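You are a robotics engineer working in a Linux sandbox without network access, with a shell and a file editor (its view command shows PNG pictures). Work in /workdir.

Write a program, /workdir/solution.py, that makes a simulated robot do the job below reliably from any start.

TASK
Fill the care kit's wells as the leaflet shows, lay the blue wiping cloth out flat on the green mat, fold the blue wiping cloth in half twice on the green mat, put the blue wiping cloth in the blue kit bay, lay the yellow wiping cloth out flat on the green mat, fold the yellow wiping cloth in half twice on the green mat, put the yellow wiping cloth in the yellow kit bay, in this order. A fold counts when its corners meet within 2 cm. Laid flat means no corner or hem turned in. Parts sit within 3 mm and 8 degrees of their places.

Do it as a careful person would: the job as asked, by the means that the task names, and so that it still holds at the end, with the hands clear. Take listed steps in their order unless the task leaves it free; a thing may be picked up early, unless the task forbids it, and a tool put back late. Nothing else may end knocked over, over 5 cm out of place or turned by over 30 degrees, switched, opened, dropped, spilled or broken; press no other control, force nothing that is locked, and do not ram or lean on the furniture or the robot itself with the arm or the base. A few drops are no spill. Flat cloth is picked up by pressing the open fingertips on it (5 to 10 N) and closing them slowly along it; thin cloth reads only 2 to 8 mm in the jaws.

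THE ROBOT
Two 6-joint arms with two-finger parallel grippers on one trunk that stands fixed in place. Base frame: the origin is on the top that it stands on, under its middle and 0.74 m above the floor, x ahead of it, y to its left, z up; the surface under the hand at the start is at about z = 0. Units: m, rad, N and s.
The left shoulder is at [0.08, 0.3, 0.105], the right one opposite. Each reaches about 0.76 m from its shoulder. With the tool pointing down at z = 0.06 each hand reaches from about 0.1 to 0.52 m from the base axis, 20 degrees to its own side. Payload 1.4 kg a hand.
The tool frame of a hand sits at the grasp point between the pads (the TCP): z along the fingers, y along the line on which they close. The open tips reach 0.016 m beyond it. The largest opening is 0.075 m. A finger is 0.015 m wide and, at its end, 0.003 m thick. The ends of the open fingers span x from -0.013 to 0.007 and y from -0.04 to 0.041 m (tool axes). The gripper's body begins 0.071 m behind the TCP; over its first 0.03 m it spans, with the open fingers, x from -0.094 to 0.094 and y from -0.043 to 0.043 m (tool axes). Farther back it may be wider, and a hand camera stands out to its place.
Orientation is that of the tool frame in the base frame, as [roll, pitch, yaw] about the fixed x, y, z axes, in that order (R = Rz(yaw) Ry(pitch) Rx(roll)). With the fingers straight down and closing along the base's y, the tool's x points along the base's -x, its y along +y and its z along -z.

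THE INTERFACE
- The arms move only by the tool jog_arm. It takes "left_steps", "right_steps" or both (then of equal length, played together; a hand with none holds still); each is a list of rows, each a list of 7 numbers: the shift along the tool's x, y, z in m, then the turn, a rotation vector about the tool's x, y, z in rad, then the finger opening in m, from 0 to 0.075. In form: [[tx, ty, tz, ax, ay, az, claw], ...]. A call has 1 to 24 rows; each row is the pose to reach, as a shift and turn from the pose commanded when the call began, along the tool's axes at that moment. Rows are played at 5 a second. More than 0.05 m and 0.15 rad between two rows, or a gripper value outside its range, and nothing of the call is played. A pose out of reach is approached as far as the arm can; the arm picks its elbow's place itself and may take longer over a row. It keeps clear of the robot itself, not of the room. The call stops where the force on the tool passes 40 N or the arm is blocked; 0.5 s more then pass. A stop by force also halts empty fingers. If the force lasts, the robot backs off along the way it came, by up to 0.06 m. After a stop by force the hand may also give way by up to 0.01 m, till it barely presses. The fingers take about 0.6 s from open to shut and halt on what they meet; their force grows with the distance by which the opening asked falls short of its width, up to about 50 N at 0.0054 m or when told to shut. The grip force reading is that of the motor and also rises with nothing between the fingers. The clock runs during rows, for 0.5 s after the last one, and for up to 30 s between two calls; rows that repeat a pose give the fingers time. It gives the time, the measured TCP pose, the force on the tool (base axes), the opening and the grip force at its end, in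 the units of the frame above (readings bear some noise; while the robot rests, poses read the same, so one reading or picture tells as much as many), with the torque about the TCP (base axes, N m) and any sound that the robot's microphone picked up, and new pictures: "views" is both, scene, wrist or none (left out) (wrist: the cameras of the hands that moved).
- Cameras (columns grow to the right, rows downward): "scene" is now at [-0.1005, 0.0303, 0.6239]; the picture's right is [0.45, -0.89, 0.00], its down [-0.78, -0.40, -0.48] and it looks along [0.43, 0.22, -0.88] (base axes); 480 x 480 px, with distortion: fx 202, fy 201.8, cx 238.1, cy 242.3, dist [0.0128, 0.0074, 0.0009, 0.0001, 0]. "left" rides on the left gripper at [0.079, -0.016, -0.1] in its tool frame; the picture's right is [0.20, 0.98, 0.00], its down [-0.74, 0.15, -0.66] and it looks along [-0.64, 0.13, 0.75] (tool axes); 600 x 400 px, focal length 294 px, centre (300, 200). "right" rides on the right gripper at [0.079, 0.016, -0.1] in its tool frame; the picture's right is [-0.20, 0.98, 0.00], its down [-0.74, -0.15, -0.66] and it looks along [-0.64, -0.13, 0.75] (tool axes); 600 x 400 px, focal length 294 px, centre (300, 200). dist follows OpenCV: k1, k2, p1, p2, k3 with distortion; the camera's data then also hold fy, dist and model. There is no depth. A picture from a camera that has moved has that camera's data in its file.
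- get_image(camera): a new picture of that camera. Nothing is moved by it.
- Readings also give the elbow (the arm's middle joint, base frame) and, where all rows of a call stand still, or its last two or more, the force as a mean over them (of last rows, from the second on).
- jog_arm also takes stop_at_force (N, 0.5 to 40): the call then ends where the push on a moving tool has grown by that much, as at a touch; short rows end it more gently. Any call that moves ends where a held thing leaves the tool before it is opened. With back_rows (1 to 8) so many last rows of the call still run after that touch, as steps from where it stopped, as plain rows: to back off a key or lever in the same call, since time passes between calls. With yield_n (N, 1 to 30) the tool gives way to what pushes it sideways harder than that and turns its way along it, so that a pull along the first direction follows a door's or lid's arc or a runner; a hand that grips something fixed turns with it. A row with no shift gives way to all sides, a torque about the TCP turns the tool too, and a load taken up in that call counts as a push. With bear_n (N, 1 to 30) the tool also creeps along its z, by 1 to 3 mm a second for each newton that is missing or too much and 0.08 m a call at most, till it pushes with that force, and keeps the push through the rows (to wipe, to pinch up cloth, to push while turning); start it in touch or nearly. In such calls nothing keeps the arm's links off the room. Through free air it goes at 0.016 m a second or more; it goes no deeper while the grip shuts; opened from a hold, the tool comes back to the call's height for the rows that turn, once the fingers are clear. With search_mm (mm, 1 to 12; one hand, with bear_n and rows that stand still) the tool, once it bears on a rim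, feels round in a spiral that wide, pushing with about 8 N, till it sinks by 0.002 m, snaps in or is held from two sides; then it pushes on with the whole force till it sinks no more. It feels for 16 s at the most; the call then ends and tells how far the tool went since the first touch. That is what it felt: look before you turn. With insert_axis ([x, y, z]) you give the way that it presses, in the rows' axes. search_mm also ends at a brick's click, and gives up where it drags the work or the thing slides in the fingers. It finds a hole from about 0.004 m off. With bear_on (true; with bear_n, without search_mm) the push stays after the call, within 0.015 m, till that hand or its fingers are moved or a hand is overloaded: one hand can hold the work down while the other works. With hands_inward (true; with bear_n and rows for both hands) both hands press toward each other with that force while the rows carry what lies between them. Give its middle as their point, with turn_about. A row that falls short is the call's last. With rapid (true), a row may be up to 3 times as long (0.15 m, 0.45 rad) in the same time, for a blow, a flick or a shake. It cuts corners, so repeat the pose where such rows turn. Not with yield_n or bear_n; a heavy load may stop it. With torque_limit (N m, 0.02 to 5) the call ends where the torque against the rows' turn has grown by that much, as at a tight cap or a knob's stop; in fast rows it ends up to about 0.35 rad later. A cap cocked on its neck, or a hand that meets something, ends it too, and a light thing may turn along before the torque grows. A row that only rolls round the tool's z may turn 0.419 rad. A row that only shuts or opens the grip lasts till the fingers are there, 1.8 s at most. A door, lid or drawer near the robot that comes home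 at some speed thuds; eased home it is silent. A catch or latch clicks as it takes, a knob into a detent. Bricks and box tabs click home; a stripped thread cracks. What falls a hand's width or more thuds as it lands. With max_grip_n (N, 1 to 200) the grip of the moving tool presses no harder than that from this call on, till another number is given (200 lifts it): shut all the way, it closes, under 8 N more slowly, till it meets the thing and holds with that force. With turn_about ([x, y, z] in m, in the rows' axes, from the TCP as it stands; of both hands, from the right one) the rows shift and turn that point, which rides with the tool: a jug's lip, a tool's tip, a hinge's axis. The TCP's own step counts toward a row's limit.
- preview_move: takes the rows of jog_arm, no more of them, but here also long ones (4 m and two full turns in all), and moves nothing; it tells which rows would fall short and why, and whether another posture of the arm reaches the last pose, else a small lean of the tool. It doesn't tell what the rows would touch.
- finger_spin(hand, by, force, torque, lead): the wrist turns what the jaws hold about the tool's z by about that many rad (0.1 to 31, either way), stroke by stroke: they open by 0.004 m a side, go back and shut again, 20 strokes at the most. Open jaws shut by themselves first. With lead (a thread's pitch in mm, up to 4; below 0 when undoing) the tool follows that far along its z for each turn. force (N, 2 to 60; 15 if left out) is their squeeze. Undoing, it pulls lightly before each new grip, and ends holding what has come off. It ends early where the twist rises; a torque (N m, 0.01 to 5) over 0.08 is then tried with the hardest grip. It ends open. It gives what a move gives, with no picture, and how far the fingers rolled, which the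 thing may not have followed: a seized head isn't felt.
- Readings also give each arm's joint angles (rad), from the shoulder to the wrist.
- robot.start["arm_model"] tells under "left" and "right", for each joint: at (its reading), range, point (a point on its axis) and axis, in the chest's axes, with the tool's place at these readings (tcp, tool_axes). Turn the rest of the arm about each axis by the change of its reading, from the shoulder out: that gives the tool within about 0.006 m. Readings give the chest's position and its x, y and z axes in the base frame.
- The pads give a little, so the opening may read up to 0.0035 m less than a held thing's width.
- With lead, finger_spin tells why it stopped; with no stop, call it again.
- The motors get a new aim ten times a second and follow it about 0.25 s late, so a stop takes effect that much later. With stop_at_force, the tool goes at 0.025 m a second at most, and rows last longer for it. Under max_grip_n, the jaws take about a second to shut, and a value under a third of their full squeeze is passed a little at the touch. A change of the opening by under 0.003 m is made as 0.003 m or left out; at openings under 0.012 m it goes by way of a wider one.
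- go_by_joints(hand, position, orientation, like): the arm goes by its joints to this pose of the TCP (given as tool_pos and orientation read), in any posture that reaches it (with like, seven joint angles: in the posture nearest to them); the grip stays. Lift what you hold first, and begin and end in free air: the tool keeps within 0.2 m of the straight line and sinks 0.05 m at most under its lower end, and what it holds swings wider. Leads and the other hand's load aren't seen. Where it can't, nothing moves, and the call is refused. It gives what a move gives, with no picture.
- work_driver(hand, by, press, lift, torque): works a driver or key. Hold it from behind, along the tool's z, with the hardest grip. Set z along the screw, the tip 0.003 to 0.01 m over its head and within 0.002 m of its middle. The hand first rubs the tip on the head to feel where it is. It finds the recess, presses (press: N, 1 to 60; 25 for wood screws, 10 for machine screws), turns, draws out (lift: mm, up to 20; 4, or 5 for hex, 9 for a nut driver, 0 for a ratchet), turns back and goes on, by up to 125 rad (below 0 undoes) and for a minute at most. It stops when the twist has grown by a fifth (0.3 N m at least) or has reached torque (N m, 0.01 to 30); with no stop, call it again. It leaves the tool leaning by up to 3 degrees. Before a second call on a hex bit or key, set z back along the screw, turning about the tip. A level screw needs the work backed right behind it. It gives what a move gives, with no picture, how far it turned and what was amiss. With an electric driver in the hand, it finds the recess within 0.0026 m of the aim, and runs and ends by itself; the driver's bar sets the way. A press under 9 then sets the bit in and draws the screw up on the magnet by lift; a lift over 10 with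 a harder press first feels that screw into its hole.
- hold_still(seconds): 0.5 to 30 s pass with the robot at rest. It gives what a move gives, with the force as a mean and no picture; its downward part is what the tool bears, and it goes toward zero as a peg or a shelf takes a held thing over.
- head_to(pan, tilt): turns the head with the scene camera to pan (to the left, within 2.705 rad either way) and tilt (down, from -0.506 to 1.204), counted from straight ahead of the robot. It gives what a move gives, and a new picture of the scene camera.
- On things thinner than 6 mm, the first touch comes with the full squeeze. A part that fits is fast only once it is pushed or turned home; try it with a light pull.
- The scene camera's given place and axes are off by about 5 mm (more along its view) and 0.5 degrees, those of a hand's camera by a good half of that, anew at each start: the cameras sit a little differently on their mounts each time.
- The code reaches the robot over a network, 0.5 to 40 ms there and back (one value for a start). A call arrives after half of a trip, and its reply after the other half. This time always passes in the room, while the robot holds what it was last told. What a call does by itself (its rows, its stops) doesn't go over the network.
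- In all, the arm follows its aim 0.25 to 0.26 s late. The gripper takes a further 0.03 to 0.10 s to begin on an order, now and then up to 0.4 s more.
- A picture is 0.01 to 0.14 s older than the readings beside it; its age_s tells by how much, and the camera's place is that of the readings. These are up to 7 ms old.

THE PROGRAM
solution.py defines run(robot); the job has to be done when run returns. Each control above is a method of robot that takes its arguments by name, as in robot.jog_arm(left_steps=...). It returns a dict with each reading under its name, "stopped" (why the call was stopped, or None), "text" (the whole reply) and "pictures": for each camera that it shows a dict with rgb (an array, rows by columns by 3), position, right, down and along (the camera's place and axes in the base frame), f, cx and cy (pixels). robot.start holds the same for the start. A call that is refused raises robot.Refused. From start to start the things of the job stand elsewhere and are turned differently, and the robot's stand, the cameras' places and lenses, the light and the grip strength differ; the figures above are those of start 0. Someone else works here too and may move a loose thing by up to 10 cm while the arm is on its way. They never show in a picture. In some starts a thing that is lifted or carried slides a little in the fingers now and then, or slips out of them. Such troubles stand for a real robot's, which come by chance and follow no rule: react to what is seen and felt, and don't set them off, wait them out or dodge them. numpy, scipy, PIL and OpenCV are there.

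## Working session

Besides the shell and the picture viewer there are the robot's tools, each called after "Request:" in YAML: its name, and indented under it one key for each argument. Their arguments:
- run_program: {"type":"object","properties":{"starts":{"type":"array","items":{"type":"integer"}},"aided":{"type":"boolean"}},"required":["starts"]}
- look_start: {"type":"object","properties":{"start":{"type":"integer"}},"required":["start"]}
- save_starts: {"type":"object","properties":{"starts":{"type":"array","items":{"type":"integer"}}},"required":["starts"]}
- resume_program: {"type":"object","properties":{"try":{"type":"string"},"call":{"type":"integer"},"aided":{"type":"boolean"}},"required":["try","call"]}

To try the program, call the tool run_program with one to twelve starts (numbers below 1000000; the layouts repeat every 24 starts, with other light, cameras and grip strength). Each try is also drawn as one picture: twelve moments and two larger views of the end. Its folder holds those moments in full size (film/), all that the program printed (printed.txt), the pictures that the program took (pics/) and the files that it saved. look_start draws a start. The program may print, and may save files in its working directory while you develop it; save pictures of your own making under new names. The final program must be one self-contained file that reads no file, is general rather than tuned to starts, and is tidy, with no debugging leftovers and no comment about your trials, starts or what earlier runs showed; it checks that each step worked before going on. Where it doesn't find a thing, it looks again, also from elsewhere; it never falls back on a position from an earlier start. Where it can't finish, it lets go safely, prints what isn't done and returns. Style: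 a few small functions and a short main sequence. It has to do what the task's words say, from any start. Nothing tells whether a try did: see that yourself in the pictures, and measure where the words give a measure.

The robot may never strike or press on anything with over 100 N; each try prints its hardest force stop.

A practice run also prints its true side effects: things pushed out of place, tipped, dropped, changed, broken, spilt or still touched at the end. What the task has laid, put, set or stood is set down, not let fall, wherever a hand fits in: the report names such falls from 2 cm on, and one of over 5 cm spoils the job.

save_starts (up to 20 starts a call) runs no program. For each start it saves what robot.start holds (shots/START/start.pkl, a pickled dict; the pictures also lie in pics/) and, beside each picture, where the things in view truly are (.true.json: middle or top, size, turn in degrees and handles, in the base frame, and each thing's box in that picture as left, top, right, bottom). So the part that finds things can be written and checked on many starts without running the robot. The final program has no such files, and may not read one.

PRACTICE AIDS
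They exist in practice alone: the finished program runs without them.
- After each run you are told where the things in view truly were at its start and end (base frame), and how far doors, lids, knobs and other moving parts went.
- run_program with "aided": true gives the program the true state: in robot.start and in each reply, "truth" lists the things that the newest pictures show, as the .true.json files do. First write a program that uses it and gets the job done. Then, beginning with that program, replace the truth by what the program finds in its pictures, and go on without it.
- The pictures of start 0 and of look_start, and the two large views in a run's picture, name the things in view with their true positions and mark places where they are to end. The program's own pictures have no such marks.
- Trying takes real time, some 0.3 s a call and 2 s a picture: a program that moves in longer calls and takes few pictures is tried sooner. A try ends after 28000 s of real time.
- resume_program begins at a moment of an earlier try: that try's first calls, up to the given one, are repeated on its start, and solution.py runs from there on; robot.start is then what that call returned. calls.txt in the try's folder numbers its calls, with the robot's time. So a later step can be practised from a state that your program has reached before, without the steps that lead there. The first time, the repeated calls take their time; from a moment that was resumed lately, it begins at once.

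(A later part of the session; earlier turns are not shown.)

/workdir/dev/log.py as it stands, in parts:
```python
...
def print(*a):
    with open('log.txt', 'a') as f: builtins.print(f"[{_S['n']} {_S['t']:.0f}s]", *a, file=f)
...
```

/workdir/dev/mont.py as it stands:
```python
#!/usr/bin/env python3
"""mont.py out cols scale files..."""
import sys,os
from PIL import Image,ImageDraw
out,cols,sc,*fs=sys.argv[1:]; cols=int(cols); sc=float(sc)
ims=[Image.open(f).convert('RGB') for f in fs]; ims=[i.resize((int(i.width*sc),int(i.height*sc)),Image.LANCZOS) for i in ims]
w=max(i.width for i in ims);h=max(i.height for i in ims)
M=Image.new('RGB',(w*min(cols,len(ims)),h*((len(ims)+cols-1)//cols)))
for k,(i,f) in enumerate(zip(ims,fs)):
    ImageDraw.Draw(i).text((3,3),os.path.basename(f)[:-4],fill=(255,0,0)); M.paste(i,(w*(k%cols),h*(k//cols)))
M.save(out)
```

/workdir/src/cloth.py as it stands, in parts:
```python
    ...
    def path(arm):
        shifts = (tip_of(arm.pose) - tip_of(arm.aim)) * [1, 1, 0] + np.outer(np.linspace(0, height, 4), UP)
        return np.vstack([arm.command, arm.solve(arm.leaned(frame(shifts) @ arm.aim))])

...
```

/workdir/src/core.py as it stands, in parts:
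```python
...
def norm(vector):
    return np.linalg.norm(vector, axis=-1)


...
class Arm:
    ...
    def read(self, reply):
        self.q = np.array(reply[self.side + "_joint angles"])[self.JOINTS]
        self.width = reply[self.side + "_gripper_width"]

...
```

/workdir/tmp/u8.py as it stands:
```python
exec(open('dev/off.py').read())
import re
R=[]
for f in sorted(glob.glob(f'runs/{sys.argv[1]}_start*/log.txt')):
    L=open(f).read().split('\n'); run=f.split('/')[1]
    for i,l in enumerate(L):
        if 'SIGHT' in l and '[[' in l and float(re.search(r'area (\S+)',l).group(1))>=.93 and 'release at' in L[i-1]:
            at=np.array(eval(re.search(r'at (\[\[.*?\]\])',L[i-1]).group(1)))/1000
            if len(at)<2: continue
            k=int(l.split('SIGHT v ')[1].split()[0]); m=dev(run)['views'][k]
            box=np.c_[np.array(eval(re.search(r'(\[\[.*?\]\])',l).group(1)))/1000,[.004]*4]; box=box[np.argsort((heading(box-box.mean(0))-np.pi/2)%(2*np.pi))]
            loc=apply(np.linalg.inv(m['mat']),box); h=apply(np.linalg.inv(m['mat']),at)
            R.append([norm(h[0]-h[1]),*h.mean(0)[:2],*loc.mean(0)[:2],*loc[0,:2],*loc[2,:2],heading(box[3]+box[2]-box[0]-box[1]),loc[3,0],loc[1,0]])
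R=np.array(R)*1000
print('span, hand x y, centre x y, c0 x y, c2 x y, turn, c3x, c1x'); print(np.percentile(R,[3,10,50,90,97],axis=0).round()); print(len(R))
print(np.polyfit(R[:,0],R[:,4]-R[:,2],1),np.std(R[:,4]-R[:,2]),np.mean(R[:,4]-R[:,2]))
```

```bash
cd /workdir; cat dev/log.py dev/log_cloth.py dev/log_main.py dev/stage.py dev/off.py | cut -c1-220
```

```text
# ======== DEV LOGGING (not part of the final program)
import builtins, os, pickle, time, traceback, functools
np.set_printoptions(suppress=True, linewidth=220, precision=4)
_S = dict(n=0, t=0, truth=None, views=[], t0=time.time(), rig=None, states={}, reply=None)
def print(*a):
    with open('log.txt', 'a') as f: builtins.print(f"[{_S['n']} {_S['t']:.0f}s]", *a, file=f)
class _Tap:
    def __init__(s, robot): s._r = robot; s.start = robot.start; s.Refused = robot.Refused
    def __getattr__(s, name):
        def call(**k):
            g = _S['rig']
            if g: _S['states'][_S['n']] = (g.state.copy(), g.doubt.astype(np.float64) if name != 'x' else None, [(a.command, a.goal, a.grip) for a in g.arms])
            r = getattr(s._r, name)(**k); _S['n'] += 1; _S['t'] = r.get('time', _S['t'])
            if 'left_tool_pos' in r: _S['reply'] = {a: b for a, b in r.items() if a != 'pictures'}
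            if r.get('truth'): _S['truth'] = r['truth']
            known = ('time', 'left_', 'right_', 'left joints allow', 'right joints allow', 'chest', 'head pan', 'stops so far', 'stopped in')
            extra = [l for l in r.get('text', '').split('\n') if l and not l.startswith(known) and name != 'get_image']
            if r.get('stopped') or extra: print('REPLY', name, r.get('stopped'), extra)
            return r
        return call
def _after(owner, name, post):
    f = getattr(owner, name) if owner else globals()[name]
    @functools.wraps(f)
    def g(*a, **k):
        out = f(*a, **k)
        try: post(out, *a, **k)
        except Exception: print('LOGERR', traceback.format_exc())
        return out
    if owner: setattr(owner, name, g)
    else: globals()[name] = g
def _snap(v, rig, arm=None):
    name = arm.side if arm else 'scene'
    v.meta = dict(k=len(_S['views']), call=_S['n'], cam=name, truth=_S['truth'], width=arm and arm.width, focal=v.focal, centre=v.centre, mat=rig.mat, tray=rig.tray,
                  pose=arm.camera(arm.errors) if arm else v.pose, tool=arm and arm.pose, tools=[a.pose for a in rig.arms], hidden=np.packbits(v.labels == HIDDEN))
    _S['views'].append(v.meta)
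def _reg(v, rig, view, arm): v.meta.update(pose=v.pose, mat=rig.mat, tray=rig.tray, tool=arm and arm.pose)
_after(Rig, 'snap', _snap); _after(Rig, 'register', _reg)
_S['plays'] = []
_after(Rig, 'play', lambda o, rig, *a, **k: _S['plays'].append((_S['n'], [(a.command, a.q, _S['reply'][a.side + '_ft_force'], _S['reply'][a.side + '_ft_torque'], a.width) for a in rig.arms])))
_after(Rig, '__init__', lambda o, rig, robot: _S.update(rig=rig))
def _W(): return level(.335, .25) @ np.linalg.inv(_S['rig'].mat)
def _true(name): return [o for o in _S['truth'] or [] if o['name'] == name]
def _show(T): return f"{(T[:3, 3] * 1000).round(1)} {np.degrees(turn_of(T)).round(1)}"
def resumed(robot, run, call):
    """dev: the rig of an earlier try at one of its own calls"""
    d = pickle.load(open(f'/workdir/runs/{run}/dev.pkl', 'rb')); rig = Rig.__new__(Rig); rig.robot = robot
    st, doubt, arms = d['states'][call]; rig.state = st.copy(); rig.doubt = doubt.copy(); rig.arms = rig.left, rig.right = Arm.__new__(Arm), Arm.__new__(Arm)
    last = [p for n, p in d['plays'] if n <= call][-1]
    for a, (c, g, w), m, sl, p in zip(rig.arms, arms, d['arms'], (Rig.LEFT, Rig.RIGHT), last):
        a.__dict__.update(m); a.errors = rig.state[sl]; a.command, a.goal, a.grip, a.q, a.width = c, g, w, p[1], p[4]
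    _S['rig'] = rig; _S['n'] = call; _S['plays'].append((call, last))
    return rig
_run = run
def run(robot):
    try: _run(_Tap(robot))
    except Exception as e: print('Traceback', ' > '.join(f'{f.name}:{f.lineno}' for f in traceback.extract_tb(e.__traceback__) if f.name != 'g'), repr(e))
    g = _S['rig']; _S['states'][_S['n']] = (g.state.copy(), g.doubt, [(a.command, a.goal, a.grip) for a in g.arms])
    last = None
    for n, s in _S['states'].items():
        if last is not None and (s[1] == last).all(): _S['states'][n] = (s[0], last, s[2])
        else: last = s[1]
    pickle.dump(dict(plays=_S['plays'], views=_S['views'], states=_S['states'], arms=[a.__dict__ for a in g.arms]), open('dev.pkl', 'wb'))
    print('END real', round(time.time() - _S['t0']), 'cpu', round(time.process_time()), 'pics', len(_S['views']))
def _cloths():
    return _true('wiping cloth')
def _cl(near):
    c = min(_cloths(), key=lambda o: norm(np.array(o['centre'][:2]) - near[:2]))
    return c, apply(np.linalg.inv(_W()), np.array(c['own_corners']))
def _mm(P): return (np.array(P) * 1000).round().astype(int).tolist()
def _rep(tag, near=(.33, .22)):
    if not _cloths(): return
    c, P = _cl(np.array(near)); print(tag, _mm(P), 'sides', _mm(norm(P - np.roll(P, -1, 0))), 'open', c['lies_open'], 'top', c['top_z'], {k: v for k, v in c.items() if k not in ('name', 'centre', 'corners', 'own_corners'
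    return P
def _top(view, pts=None):
    grid = np.stack(np.meshgrid(np.arange(.72, -.22, -.001), np.arange(.62, .02, -.001), [.004]), -1)[:, :, 0][..., [1, 0, 2]]
    return cv2.remap(view.rgb, view.project(grid).astype(np.float32), None, cv2.INTER_LINEAR).clip(0, 255).astype(np.uint8)
def _px(p): return (int(round((.72 - p[1]) * 1000)), int(round((.62 - p[0]) * 1000)))
def _save():
    c = _px(_S['mid']); im = cv2.getRectSubPix(_S['top'], (480, 440), (float(c[0]), float(c[1])))
    cv2.imwrite(_S['topname'], im[..., ::-1])
def _over(labels, rig, *a, **k):
    view = _S['cur']
    if _S.get('prev') is not None:
        hid = np.unpackbits(view.meta['hidden']).reshape(view.labels.shape) > 0; hid = ndimage.binary_dilation(hid, iterations=4)
        view.meta['merged'] = view.labels.astype(np.uint8).tobytes().__len__()
        v = View.__new__(View); v.__dict__.update(view.__dict__); v.rgb = np.where(hid[..., None], _S['prev'].rgb, view.rgb); _S['over'] = v
_after(Rig, 'snap', lambda v, *a, **k: _S.update(prev=_S.get('cur'), cur=v))
_after(None, 'overlook', _over)
def _sight(o, rig, colour, *a, **k):
    box, stray = rectangle_of(o); _S.update(top=_top(_S['over']), mid=middle_of(o), topname=f"top_{_S['n']:04d}.png")
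    print('SIGHT v', _S['over'].meta['k'], 'area', round(area_of(o) / SIDE ** 2, 2), 'stray', round(stray * 1000, 1), *((_mm(box[:, :2]), _mm(sides_of(box))) if stray < .03 else ()))
    P = _rep('  truth', _S['mid'])
    for p in o[::2]: cv2.circle(_S['top'], _px(p), 0, (255, 255, 255), -1)
    for c in corners_of(o): cv2.putText(_S['top'], f'{c.merit:.1f}', _px(c.point - .012 * c.inward + [-.005, .012, 0]), 0, .45, (0, 0, 0), 1)
    if P is not None:
        for i, p in enumerate(P): cv2.circle(_S['top'], _px(p), 2, (255, 0, 0), -1); cv2.putText(_S['top'], str(i), _px(p + [.004, -.004, 0]), 0, .45, (255, 0, 0), 1)
    _save()
_after(None, 'sight_cloth', _sight)
_pinch = pinch
def pinch(rig, pinches, *a, **k):
    for arm, w in pinches.items():
        t = tip_of(w.pose)
        if 'top' in _S: cv2.line(_S['top'], _px(t - .018 * w.inward), _px(t + .018 * w.inward), (255, 0, 255) if arm.side == 'left' else (255, 128, 0), 2); _save()
    print('PINCH', [(arm.side, _mm(tip_of(w.pose)[:2]), 'yaw', round(np.degrees(heading(w.pose[:, 1]) - np.pi / 2)), 'tilt', round(np.degrees(np.arccos(min(1, -w.pose[2, 2])))), round(float(w.cost), 2)) for arm, w in pin
    try: return _pinch(rig, pinches, *a, **k)
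    finally: print('  widths', [arm.width for arm in pinches])
_release = release
def release(rig, outward, *a, **k):
    print('  release at', [_mm(tip_of(m.pose)) for m in outward], 'aim', [_mm(tip_of(m.aim)) for m in outward], [m.width for m in outward]); return _release(rig, outward, *a, **k)
def _spy(name, before=False):
    f = globals()[name]
    def g(rig, *a, **k):
        def shot(tag):
            for m in rig.arms:
                if tip_of(m.aim)[2] < .15: rig.snap(m)
            _rep(f'    {tag} {name}', (.33, .27))
        if before: shot('before')
        out = f(rig, *a, **k); shot('after'); return out
    globals()[name] = g
_after(None, 'nip', lambda o, rig, p: print('  nip', [(a.side, a.width) for a in p]))
def _close(rig, c, off=(-.1, -.13, .2)):
    rig.swing({rig.left: rig.viewpoint(rig.left, np.r_[c[:2], 0] + off, np.r_[c[:2], 0])}, {rig.left: OPEN}); v = rig.snap(rig.left)
    cv2.imwrite(f"close_{_S['n']:04d}.png", cv2.getRectSubPix(v.rgb, (340, 270), (300., 135.)).clip(0, 255).astype(np.uint8)[..., ::-1])
def _var(first): return int(os.path.basename(os.getcwd())[:3]) - first
def _hem(o, view, colour, point, along, inward):
    if _S.get('hemview') is not view:
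        c = point + .03 * inward + .015 * along; u = np.arange(.065, -.065, -.0005); G = c + u[:, None, None] * [1, 0, 0] + u[None, :, None] * [0, 1, 0]
        im = cv2.remap(view.rgb, view.project(G).astype(np.float32), None, cv2.INTER_CUBIC); med = np.median(im[110:150, 110:150], (0, 1))
        _S.update(hemview=view, hemim=((im - med) * 1.6 + med).clip(0, 255).astype(np.uint8).copy(), hemc=c)
        P = _rep('   truth', c)
        for i, p in enumerate(P if P is not None else []): cv2.circle(_S['hemim'], tuple(((c - p)[1::-1] / .0005 + 130).astype(int).tolist()), 2, [(255, 0, 0), (0, 0, 0), (255, 0, 255), (0, 255, 255)][i], -1)
    f = lambda p: tuple(((_S['hemc'] - p)[1::-1] / .0005 + 130).astype(int).tolist())
    for d, col in zip(o[::-1], ((255, 0, 0), (255, 255, 255))): cv2.line(_S['hemim'], f(point + d * inward), f(point + d * inward - .005 * along), col, 2)
    cv2.putText(_S['hemim'], str(_S['n']), (3, 14), 0, .5, (0, 0, 0), 1); cv2.imwrite(f"close_{_S['n']:04d}.png", _S['hemim'][..., ::-1]); print('   HEM', _mm(inward[:2] / 1000), _mm(o))
_after(None, 'hem_depths', _hem)
_after(None, 'smooth', lambda o, rig, point, inward, *a, **k: print('  SMOOTH', _mm(point[:2]), a, k))
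_after(None, 'drag', lambda o, rig, point, shift, *a: print('  DRAG', _mm(point[:2]), _mm(shift[:2])))
def _hand(rig, arm=None, zoom=2):
    arm = arm or rig.left; v = rig.snap(arm); v.pose = arm.camera(arm.errors); c = v.project(tip_of(arm.pose)) - (0, 10)
    cv2.imwrite(f"close_{_S['n']:04d}.png", cv2.resize(cv2.getRectSubPix(v.rgb, (int(330 / zoom), int(260 / zoom)), tuple(map(float, c))), None, fx=zoom, fy=zoom, interpolation=cv2.INTER_CUBIC).clip(0, 255).astype(np.uin
def _tips(a): return (apply(a.pose, [TIP + (0, a.width / 2, 0), TIP - (0, a.width / 2, 0)]))
_after(None, 'scrape', lambda o, rig, poses, *a: _S.setdefault('sq', []).append(_tips(rig.left)))
_after(None, 'come_down', lambda *a: _S.update(sq=[]))
def _nl(o, rig, way, *a):
    T = np.array(_S['sq']); d = (T - way.point) @ way.inward - way.depth; k = np.argsort(d[0]); print('  ONE', _mm(way.point[:2]), 'inner off', _mm(d[:, k[1]]), 'z out/in', (T[:, k, 2] * 1000).round(1).tolist(), 'w', rig
_after(None, 'scrape_one_finger', _nl)
def _before(name, pre):
    f = globals()[name]
    def g(*a, **k):
        pre(*a, **k); return f(*a, **k)
    globals()[name] = g
def _gaps(tag, near):
    P = _rep(tag, near)
    if P is None: return
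    D = P[:, None] - P; d = np.sort(norm(D[..., :2])[np.triu_indices(4, 1)]); d3 = np.sort(norm(D)[np.triu_indices(4, 1)])
    print('RESULT', tag, *((_mm(d[:2]), _mm(d3[:2])) if tag == 'half' else (_mm(d[-1]), _mm(d3[-1]))))
_before('stow_cloth', lambda rig, colour: print('CLOTH', colour))
_before('fold_across', lambda *a: print('FOLD1')); _before('fold_along', lambda *a: print('FOLD2')); _before('put_in_bay', lambda *a: print('BAY'))
_after(None, 'sight_folded', lambda box, *a: _gaps('half' if sides_of(box).max() > .22 else 'quarter', box.mean(0)[:2]))
def _bay(o, rig, colour):
    c = apply(rig.tray, (BAY_X[colour], 0, .01)); _gaps('bay', c[:2]); v = _S['cur']
    u = np.arange(.13, -.13, -.001); G = c + u[:, None, None] * [1, 0, 0] + u[None, :, None] * [0, 1, 0]
    cv2.imwrite(f"bay_{_S['n']:04d}.png", cv2.remap(v.rgb, v.project(G).astype(np.float32), None, cv2.INTER_CUBIC).clip(0, 255).astype(np.uint8)[..., ::-1])
_after(None, 'check_in_bay', _bay)
_after(None, 'spot_fallen', lambda o, rig, part, place: print('FALLEN', part.name, o is not None and _show(o), _cmp(part, place if o is None else o)))
_before('stand_up', lambda *a: print('STANDUP'))
def _limit(*a, **k):
    if time.time() - _S['t0'] > 60 * float(open('/workdir/dev/limit').read()): raise SystemError('time cap')
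_before('sight_cloth', _limit)
"""stage.py RUN which : montage of top pictures. which = half (before fold 2), quarter (before bay), flat, bad"""
import re,glob,sys,os,cv2,numpy as np
ims=[]
for f in sorted(glob.glob(f'runs/{sys.argv[1]}_start*/log.txt')):
    L=open(f).read().split('\n'); d=os.path.dirname(f)
    for i,l in enumerate(L):
        if 'SIGHT' in l: n=int(l[1:].split()[0])
        key=dict(half='FOLD2',quarter='] BAY',flat='FOLD1',bad='Beginning')[sys.argv[2]]
        if key in l and 'FORCED' not in l:
            im=cv2.imread(f'{d}/top_{n:04d}.png'); w,h=dict(half=(340,200),quarter=(200,200),flat=(360,360),bad=(340,260))[sys.argv[2]]
            im=cv2.getRectSubPix(im,(w,h),(240,220)); 
            if sys.argv[2]=='half': im=im[:,:130]
            med=np.median(im[h//2-20:h//2+20,70:110],(0,1)); im=((im-med)*1.6+med).clip(0,255).astype(np.uint8); s=float(sys.argv[3]); im=cv2.resize(im,None,fx=s,fy=s,interpolation=cv2.INTER_CUBIC)
            tag=f'{d[14:]}@{n}'
            if sys.argv[2]=='half':
                w=next(x for x in L[i:] if 'widths' in x).split('[')[-1][:-1]; a=float(re.search(r'area (\S+)',next(x for x in L[i:] if 'SIGHT' in x)).group(1)); tag+=f' {float(w)*1e3:.1f}'+(' X' if a>.29 else '')
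            cv2.putText(im,tag,(3,16),0,.55,(0,0,255),2); ims.append(im)
c=int(sys.argv[4])
while len(ims)%c: ims.append(ims[0]*0)
cv2.imwrite('tmp/a.png',np.vstack([np.hstack(ims[i:i+c]) for i in range(0,len(ims),c)]))
"""offline helper: exec this; views(run) rebuilds the registered views of a dev run"""
import sys,glob,pickle,json,os,time
sys.path.insert(0,'/workdir/dev'); from viz import *
exec(''.join(open(f'/workdir/src/{n}.py').read() for n in ('core','parts','cloth') if os.path.exists(f'/workdir/src/{n}.py')))
np.set_printoptions(suppress=True,linewidth=200,precision=3)
_D={}
def dev(run):
    if run not in _D: _D[run]=pickle.load(open(f'/workdir/runs/{run}/dev.pkl','rb'))
    return _D[run]
class FakeArm: base=np.array([.06,.3,0])
def getview(run,k):
    d=dev(run); m=d['views'][k]; k=m['k']
    fs=sorted(glob.glob(f'/workdir/runs/{run}/pics/*.png'),key=lambda f:int(os.path.basename(f).split('_')[0]))[-len(d['views']):]
    f=fs[k]; assert m['cam'] in f,(f,m['cam'])
    j=json.load(open(f[:-4]+'.json')); P=m['pose']
    pic=dict(rgb=cv2.imread(f)[...,::-1],f=m['focal'][0],fy=m['focal'][1],cx=m['centre'][0]+.5,cy=m['centre'][1]+.5,position=P[:3,3],right=P[:3,0],down=P[:3,1],along=P[:3,2])
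    if 'dist' in j: pic['dist']=j['dist']
    v=View(pic); v.labels[np.unpackbits(m['hidden']).reshape(v.labels.shape)>0]=HIDDEN; v.meta=m; v.file=f
    class G: mat=m['mat']; tray=m['tray']; left=FakeArm
    v.rig=G; v.W=level(.335,.25)@np.linalg.inv(m['mat'])
    return v
def dots(im,px,c,s=1,r=1):
    for p in np.reshape(px,(-1,2)): cv2.circle(im,(int(round((p[0]+.5)*s-.5)),int(round((p[1]+.5)*s-.5))),r,c,-1)
def crop_part(v,part,pose,s=3,R=100):
    im=cv2.resize(v.rgb,None,fx=s,fy=s,interpolation=cv2.INTER_CUBIC).clip(0,255).astype(np.uint8); lb=cv2.resize(PAL[v.labels],None,fx=s,fy=s,interpolation=cv2.INTER_NEAREST)
    pts,found,px,n=seek_edges(v,part,pose,3)
    dots(im,v.project(apply(pose,pts)),(255,0,0),s,2); dots(im,px,(0,255,255),s,2)
    c=v.project(apply(pose,UP*part.bands[-1][1]/2))*s
    return [cv2.getRectSubPix(i,(2*R*s*3//4,2*R*s*3//4),tuple(map(float,c))) for i in (im,lb)]
```

```bash
cd /workdir; python3 dev/mont.py tmp/a.png 4 0.85 runs/071_start55/top_{0265,0281,0300,0348,0366,0398,0435,0511,0790,0811,0842,0875}.png
```

```text
(no output)
```

View /workdir/tmp/a.png

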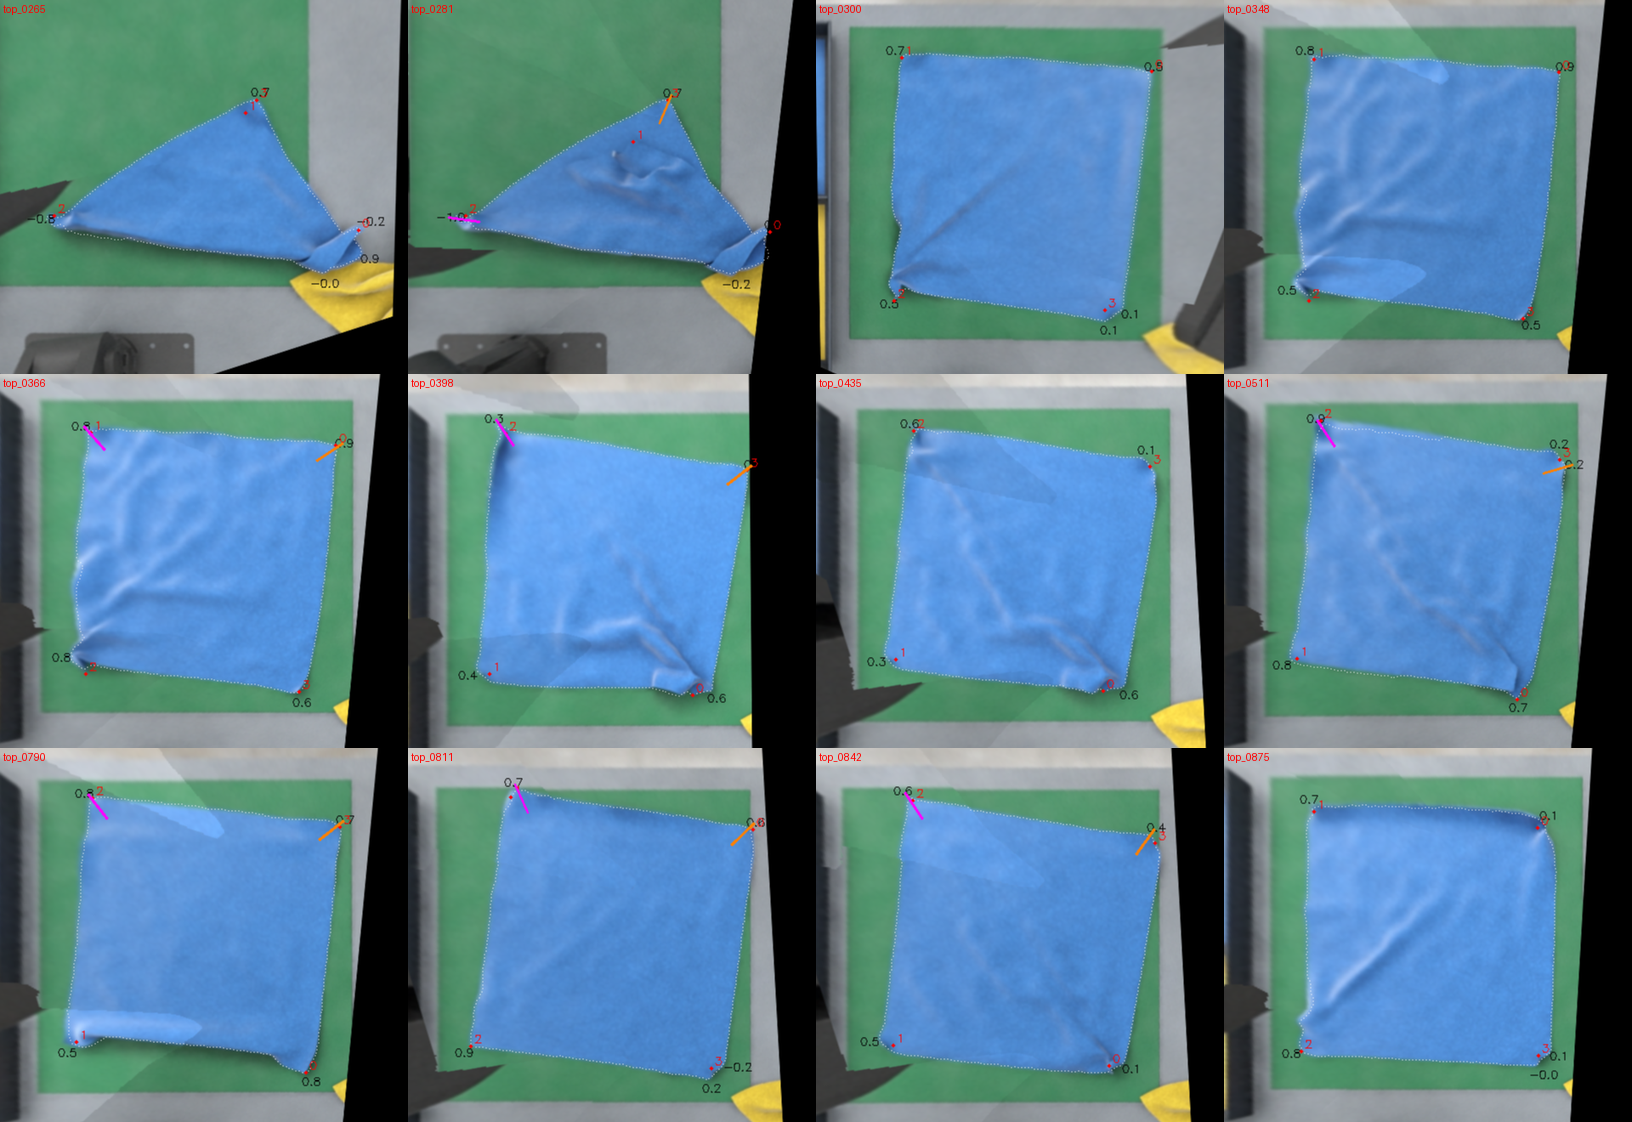

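```bash
cd /workdir; cat tmp/u7.py | head -30; python3 tmp/u7.py 071 | head -70; python3 tmp/u8.py 071 | tail -8
```

```text
exec(open('dev/off.py').read())
import re
fs=[]
for f in sorted(glob.glob(f'runs/{sys.argv[1]}_start*/log.txt')):
    L=open(f).read().split('\n'); run=f.split('/')[1]
    for i,l in enumerate(L):
        if 'SIGHT' in l and '[[' in l and float(re.search(r'area (\S+)',l).group(1))>=.93:
            nxt=next(x for x in L[i+2:] if any(k in x for k in ('PINCH','SMOOTH','FOLD1','Traceback')))
            if 'PINCH' not in nxt: continue
            prev=next(x for x in L[i-1::-1] if any(k in x for k in ('PINCH','SMOOTH')))
            k=int(l.split('SIGHT v ')[1].split()[0]); m=dev(run)['views'][k]
            box=np.c_[np.array(eval(re.search(r'(\[\[.*?\]\])',l).group(1)))/1000,[.004]*4]; box=box[np.argsort((heading(box-box.mean(0))-np.pi/2)%(2*np.pi))]
            loc=apply(np.linalg.inv(m['mat']),box)
            why=[]
            if np.abs(sides_of(box)-SIDE).max()>.025: why.append('sides')
            if np.abs(loc).max()>=MAT_HALF+.002: why.append(f'mat{np.unravel_index(np.abs(loc).argmax(),loc.shape)[0]}{"xy"[np.abs(loc).argmax()%3]} {np.abs(loc).max()*1000:.0f}')
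            if (t:=apply(np.linalg.inv(m['tray']),box)[:,1].max())>=TRAY_BOX[2]-.028: why.append(f'tray {1000*(TRAY_BOX[2]-t):.0f}')
            if (t:=norm(box[2]-[.06,-.3,0]))>=.605: why.append(f'far {t*1000:.0f}')
            if (t:=norm(box[0]-[.06,.3,0]))<=.145: why.append(f'near {t*1000:.0f}')
            print(run[9:],l.split()[0],re.search(r'area \S+ stray \S+',l).group(0),'afterS' if 'SMOOTH' in prev else '',why,(loc.mean(0)[:2]*1000).round(),round(np.degrees(heading(box[3]+box[2]-box[0]-box[1]))),round(np.degrees(heading(box[3]+box[0]-box[2]-box[1]))-90))
            fs.append(f'runs/{run}/top_{int(l.split()[0][1:]):04d}.png')
open('tmp/fs.txt','w').write(' '.join(fs))
55 [366 area 0.95 stray 10.2 afterS [] [-1. -8.] -5 -5
55 [398 area 0.94 stray 10.1  ['sides'] [ 2. -7.] -7 -6
55 [511 area 0.94 stray 13.2 afterS [] [-0. -9.] -8 -7
55 [631 area 0.95 stray 12.8 afterS [] [-11. -12.] -3 -5
55 [729 area 0.96 stray 14.6 afterS [] [ -5. -12.] -1 -3
55 [790 area 0.96 stray 17.6 afterS [] [ 10. -10.] -6 -6
55 [811 area 1.02 stray 11.6  ['mat2y 192'] [ 12. -25.] -8 -8
55 [842 area 0.98 stray 13.8  ['mat2y 190'] [  4. -20.] -8 -7
55 [953 area 0.98 stray 18.1 afterS [] [-2. -5.] -2 -3
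55 [1018 area 0.95 stray 21.9  ['mat2y 202'] [-16. -28.] -11 -10
55 [1118 area 0.99 stray 12.5 afterS [] [  3. -15.] -5 -6
55 [1222 area 0.96 stray 14.6 afterS [] [-23.   0.] 1 -1
55 [1332 area 0.97 stray 15.2 afterS [] [-7. -5.] -4 -4
55 [1406 area 0.95 stray 12.1 afterS [] [-16. -10.] -5 -8
56 [497 area 0.98 stray 10.4 afterS [] [0. 5.] -3 -3
56 [781 area 0.98 stray 14.4 afterS [] [-2. -0.] -3 -2
56 [805 area 0.99 stray 6.6  [] [1. 6.] -3 -3
56 [1116 area 0.98 stray 7.1 afterS [] [0. 0.] -4 -3
57 [300 area 0.99 stray 7.1  ['mat2y 188'] [ -8. -20.] -9 -9
57 [334 area 0.96 stray 11.7 afterS [] [  7. -11.] -7 -7
57 [381 area 0.99 stray 8.6 afterS [] [6. 1.] -4 -4
57 [435 area 1.01 stray 6.4 afterS [] [5. 1.] -5 -4
57 [643 area 0.96 stray 15.6 afterS [] [-1. -3.] -7 -7
57 [678 area 0.99 stray 6.5 afterS [] [ 1. 13.] -1 -2
58 [453 area 0.95 stray 13.8 afterS [] [ 12. -10.] -8 -8
58 [507 area 1.0 stray 7.5 afterS [] [ 9. -9.] -6 -5
58 [831 area 0.99 stray 7.3 afterS [] [ 0. -4.] -7 -5
59 [419 area 1.0 stray 7.8 afterS [] [-7. -5.] -8 -6
59 [693 area 0.93 stray 12.5  [] [10.  3.] -4 -5
59 [781 area 0.99 stray 9.8 afterS [] [0. 9.] -3 -1
60 [272 area 1.01 stray 7.1  [] [  5. -15.] -2 -1
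60 [620 area 1.0 stray 5.8  [] [  7. -14.] -8 -9
60 [894 area 0.95 stray 10.9  [] [ 3. -2.] -3 -2
60 [929 area 1.0 stray 5.0 afterS [] [10.  1.] -6 -5
60 [1225 area 0.93 stray 18.1  ['sides'] [ 1. -5.] -5 -2
61 [358 area 0.98 stray 10.4 afterS [] [ -5. -11.] -5 -6
61 [391 area 0.99 stray 8.0 afterS [] [-6. -2.] -5 -4
61 [677 area 1.0 stray 9.8 afterS [] [7. 3.] -4 -4
61 [810 area 0.99 stray 5.3 afterS [] [-3. 10.] -2 -2
61 [948 area 0.99 stray 4.9 afterS [] [8. 1.] -6 -7
61 [1270 area 0.97 stray 9.0 afterS [] [ 6. -4.] -5 -7
62 [414 area 0.98 stray 13.6 afterS [] [-8. -4.] -7 -6
62 [493 area 0.99 stray 10.2 afterS [] [-4. -6.] -6 -5
62 [724 area 0.94 stray 25.5  ['sides'] [-3. -8.] -2 -3
62 [795 area 0.98 stray 8.9 afterS [] [8. 6.] -2 -2
62 [1024 area 0.94 stray 16.6  ['sides'] [6. 7.] -6 -5
62 [1076 area 1.01 stray 6.9 afterS [] [ 2. -5.] -5 -5
63 [318 area 1.01 stray 8.6 afterS [] [10. -8.] -6 -7
63 [640 area 1.0 stray 10.5 afterS [] [ 4. 17.] -3 -4
63 [1056 area 0.97 stray 13.8 afterS [] [-3.  1.] 0 -2
63 [1125 area 0.99 stray 12.0 afterS [] [4. 9.] -6 -6
64 [343 area 0.98 stray 9.5 afterS [] [ -8. -12.] -5 -4
64 [690 area 0.96 stray 19.4  ['sides', 'mat2y 188'] [ -7. -21.] -6 -2
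64 [766 area 0.97 stray 10.8 afterS [] [-8. -9.] -7 -8
64 [1082 area 0.98 stray 10.0 afterS [] [-0. -7.] -5 -3
64 [1105 area 1.0 stray 5.7  [] [ 0. 12.] -2 -3
65 [337 area 0.94 stray 12.9  ['sides', 'mat2y 199'] [-26. -26.] -14 -14
65 [386 area 1.0 stray 8.0 afterS [] [  2. -14.] -7 -8
65 [623 area 0.96 stray 6.3  [] [ -7. -12.] -7 -6
65 [710 area 0.94 stray 16.2 afterS [] [ 7. -1.] -4 -3
65 [824 area 0.95 stray 14.0 afterS [] [ 3. -7.] -6 -6
65 [911 area 0.98 stray 12.2 afterS [] [ -7. -10.] -7 -7
65 [961 area 0.93 stray 17.4  ['sides', 'mat2y 190'] [  9. -23.] -11 -10
65 [990 area 0.95 stray 16.6  ['mat2y 188'] [ -5. -18.] -10 -9
65 [1080 area 0.96 stray 6.9 afterS [] [  2. -14.] -4 -4
65 [1133 area 0.98 stray 5.2 afterS [] [-4. -8.] -4 -3
66 [276 area 1.01 stray 9.5 afterS [] [-2.  5.] -9 -7
66 [510 area 0.98 stray 5.6  [] [5. 3.] -7 -5
66 [770 area 0.97 stray 8.6  [] [  5. -11.] 0 -1
span, hand x y, centre x y, c0 x y, c2 x y, turn, c3x, c1x
[[ 221. -133.   -1.  -11.  -25. -145.  134.  111. -192. -190.  138. -174.]
 [ 226. -132.    6.   -7.  -19. -142.  139.  117. -188. -138.  149. -167.]
 [ 251. -130.    9.    1.   -6. -135.  149.  134. -165.  -91.  159. -155.]
 [ 266. -127.   10.    9.    7. -121.  159.  145. -143.  -30.  171. -146.]
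 [ 273. -126.   11.   11.   11. -112.  168.  149. -140.   -0.  176. -139.]]
68
[  0.014 -17.54 ] 8.816534188663706 -13.93725166157462
```

```bash
cd /workdir; cat > tmp/v1.py <<'E'
import re,glob,sys,os,cv2,numpy as np
rows=[]
for f in sorted(glob.glob(f'runs/{sys.argv[1]}_start*/log.txt')):
    L=open(f).read().split('\n'); d=os.path.dirname(f)
    for i,l in enumerate(L):
        if '] FOLD2' in l:
            j=next(k for k in range(i,len(L)) if '] BAY' in L[k] or 'Laying' in L[k] or 'Traceback' in L[k])
            low=re.findall(r'\[(-?\d+), (-?\d+)\]',L[i-1])[1]; low=np.array(low,int)
            out=f"{d[14:]}@{l[1:].split()[0]} {'OK ' if '] BAY' in L[j] else 'REJ'}"
            first=True
            for k in range(i,j):
                if '    truth' in L[k] and 'HEM' in L[k+1] and 'NEARCHECK' not in L[k-1]:
                    P=np.array(eval(re.search(r'truth (\[\[.*?\]\])',L[k]).group(1)))
                    if first: 
                        o=np.argsort(P[:,2]); b=P[np.linalg.norm(P[:,:2]-low,axis=1).argmin()]
                    h=[eval(L[k+m].split('] ')[-1]) for m in (1,2)]
                    D=P[:,None]-P; 
                    out+=f" | {np.linalg.norm(D[...,:2],axis=-1).max():.0f}/{np.linalg.norm(D,axis=-1).max():.0f} x{h[0]} y{h[1]}".replace(', ',',')
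                    first=False
                if 'SLIDE' in L[k]: out+=' S'+('x' if '-1.  0.' in L[k] or '-1. -0.' in L[k] else 'y')
            print(out)
E
python3 tmp/v1.py 071
```

```text
56@574 OK  | 9/23 x[1,9] y[0,5] | 9/18 x[1,8] y[0,5] | 9/18 x[1,10] y[0,6]
56@882 REJ | 20/20 x[-2,10] y[0,9] | 21/21 x[-2,10] y[0,12] Sy | 22/22 x[-3,4] y[1,15] Sy | 22/22 x[-4,6] y[1,11]
56@1183 OK  | 18/19 x[-1,-1] y[-1,5] | 18/19 x[0,0] y[-1,5] | 17/18 x[-1,-1] y[-1,6] | 18/18 x[0,4] y[0,7]
57@492 OK  | 6/9 x[2,2] y[1,4] | 7/7 x[1,1] y[0,4]
57@755 OK  | 7/11 x[2,2] y[0,0] | 8/10 x[2,2] y[1,5]
58@584 OK  | 19/19 x[-1,3] y[1,11] | 20/20 x[-2,3] y[0,13] Sy | 21/21 x[-2,7] y[1,12]
58@908 OK  | 11/12 x[-1,8] y[2,14] | 11/12 x[-1,7] y[2,14] Sy | 12/13 x[-1,8] y[2,11]
59@496 OK  | 13/15 x[3,3] y[2,2] | 13/14 x[4,4] y[2,2]
59@858 OK  | 32/32 x[1,1] y[1,16] | 20/23 x[0,0] y[1,17] Sy | 14/19 x[-1,-1] y[0,11]
60@348 REJ | 21/21 x[2,2] y[3,9] | 21/21 x[1,1] y[3,9] | 21/21 x[1,4] y[4,11] | 20/20 x[2,6] y[4,12]
60@687 OK  | 12/13 x[0,0] y[-5,0] | 13/13 x[0,0] y[-5,1] | 13/13 x[0,5] y[-4,1] | 13/13 x[0,6] y[-3,3]
60@1001 REJ | 12/20 x[3,3] y[0,15] | 9/15 x[3,3] y[-1,14] Sy | 11/15 x[4,4] y[-1,5]
61@468 REJ | 23/24 x[2,21] y[-6,-6] | 25/25 x[1,22] y[-5,-5] Sx | 16/17 x[-6,10] y[0,0] Sx | 19/19 x[-7,7] y[0,4]
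61@1027 REJ | 16/17 x[1,1] y[-5,8] | 17/17 x[1,4] y[-5,9] Sy | 19/19 x[1,5] y[-5,2] | 19/19 x[1,6] y[-5,4]
62@564 OK  | 12/15 x[3,3] y[1,9] | 14/14 x[3,3] y[1,10]
62@876 REJ | 21/21 x[0,0] y[1,20] | 20/20 x[0,0] y[0,20] Sy | 21/21 x[0,7] y[2,17] Sy | 21/21 x[0,10] y[1,16]
62@1151 OK  | 16/18 x[2,2] y[3,16] | 15/18 x[1,1] y[3,16] Sy | 13/16 x[0,0] y[0,12]
63@385 REJ
63@727 REJ | 18/19 x[1,1] y[3,8] | 20/20 x[2,2] y[-2,8] Sy | 17/17 x[4,4] y[-4,5] | 19/19 x[5,5] y[-3,4]
63@1229 REJ | 27/29 x[-3,10] y[0,4] | 27/28 x[-3,11] y[0,5] Sx
64@420 REJ | 17/21 x[2,2] y[1,19] | 17/20 x[2,2] y[1,18] Sy | 15/16 x[1,1] y[-8,-8] | 16/17 x[2,2] y[-8,6]
64@842 OK  | 22/29 x[3,3] y[0,22] | 20/24 x[2,2] y[0,19] Sy | 13/19 x[2,2] y[0,14]
64@1186 OK  | 12/17 x[2,12] y[0,5] | 13/14 x[1,12] y[0,3]
65@453 OK  | 17/23 x[1,1] y[1,12] | 15/21 x[2,2] y[0,9]
65@1210 OK  | 27/32 x[-1,-1] y[-4,1] | 16/24 x[0,0] y[-3,1] | 16/23 x[0,0] y[-2,3]
66@353 OK  | 13/13 x[-1,-1] y[-1,-1] | 13/13 x[-4,-4] y[-1,10]
66@587 REJ | 32/32 x[6,6] y[1,25] | 25/26 x[5,5] y[1,26] Sy | 21/22 x[-1,-1] y[-1,13] Sy | 16/21 x[-1,-1] y[-2,10]
66@847 OK  | 11/14 x[2,2] y[1,1] | 12/14 x[2,2] y[1,1]
```

```bash
cd /workdir; cat > tmp/v2.py <<'E'
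import re,glob,sys,os,cv2,numpy as np
ims=[]
for f in sorted(glob.glob(f'runs/{sys.argv[1]}_start*/log.txt')):
    L=open(f).read().split('\n'); d=os.path.dirname(f)
    for i,l in enumerate(L):
        if '] FOLD2' in l:
            j=next(k for k in range(i,len(L)) if '] BAY' in L[k] or 'Laying' in L[k] or 'Traceback' in L[k])
            ks=[k for k in range(i,j) if '    truth' in L[k] and 'HEM' in L[k+1] and 'NEARCHECK' not in L[k-1]]
            if not ks: continue
            k=ks[int(sys.argv[2])]; n=int(L[k][1:].split()[0]); im=cv2.imread(f'{d}/close_{n:04d}.png')
            P=np.array(eval(re.search(r'truth (\[\[.*?\]\])',L[k]).group(1))); D=P[:,None]-P
            cv2.putText(im,f"{d[14:]} {'OK' if '] BAY' in L[j] else 'REJ'} {np.linalg.norm(D[...,:2],axis=-1).max():.0f}/{np.linalg.norm(D,axis=-1).max():.0f}",(50,14),0,.55,(0,0,255),2)
            cv2.putText(im,str(P[:,2].tolist()),(3,250),0,.5,(0,0,0),1)
            ims.append(im)
c=7
while len(ims)%c: ims.append(ims[0]*0)
cv2.imwrite('tmp/a.png',np.vstack([np.hstack(ims[i:i+c]) for i in range(0,len(ims),c)]))
E
python3 tmp/v2.py 071 -1
```

```text
(no output)
```

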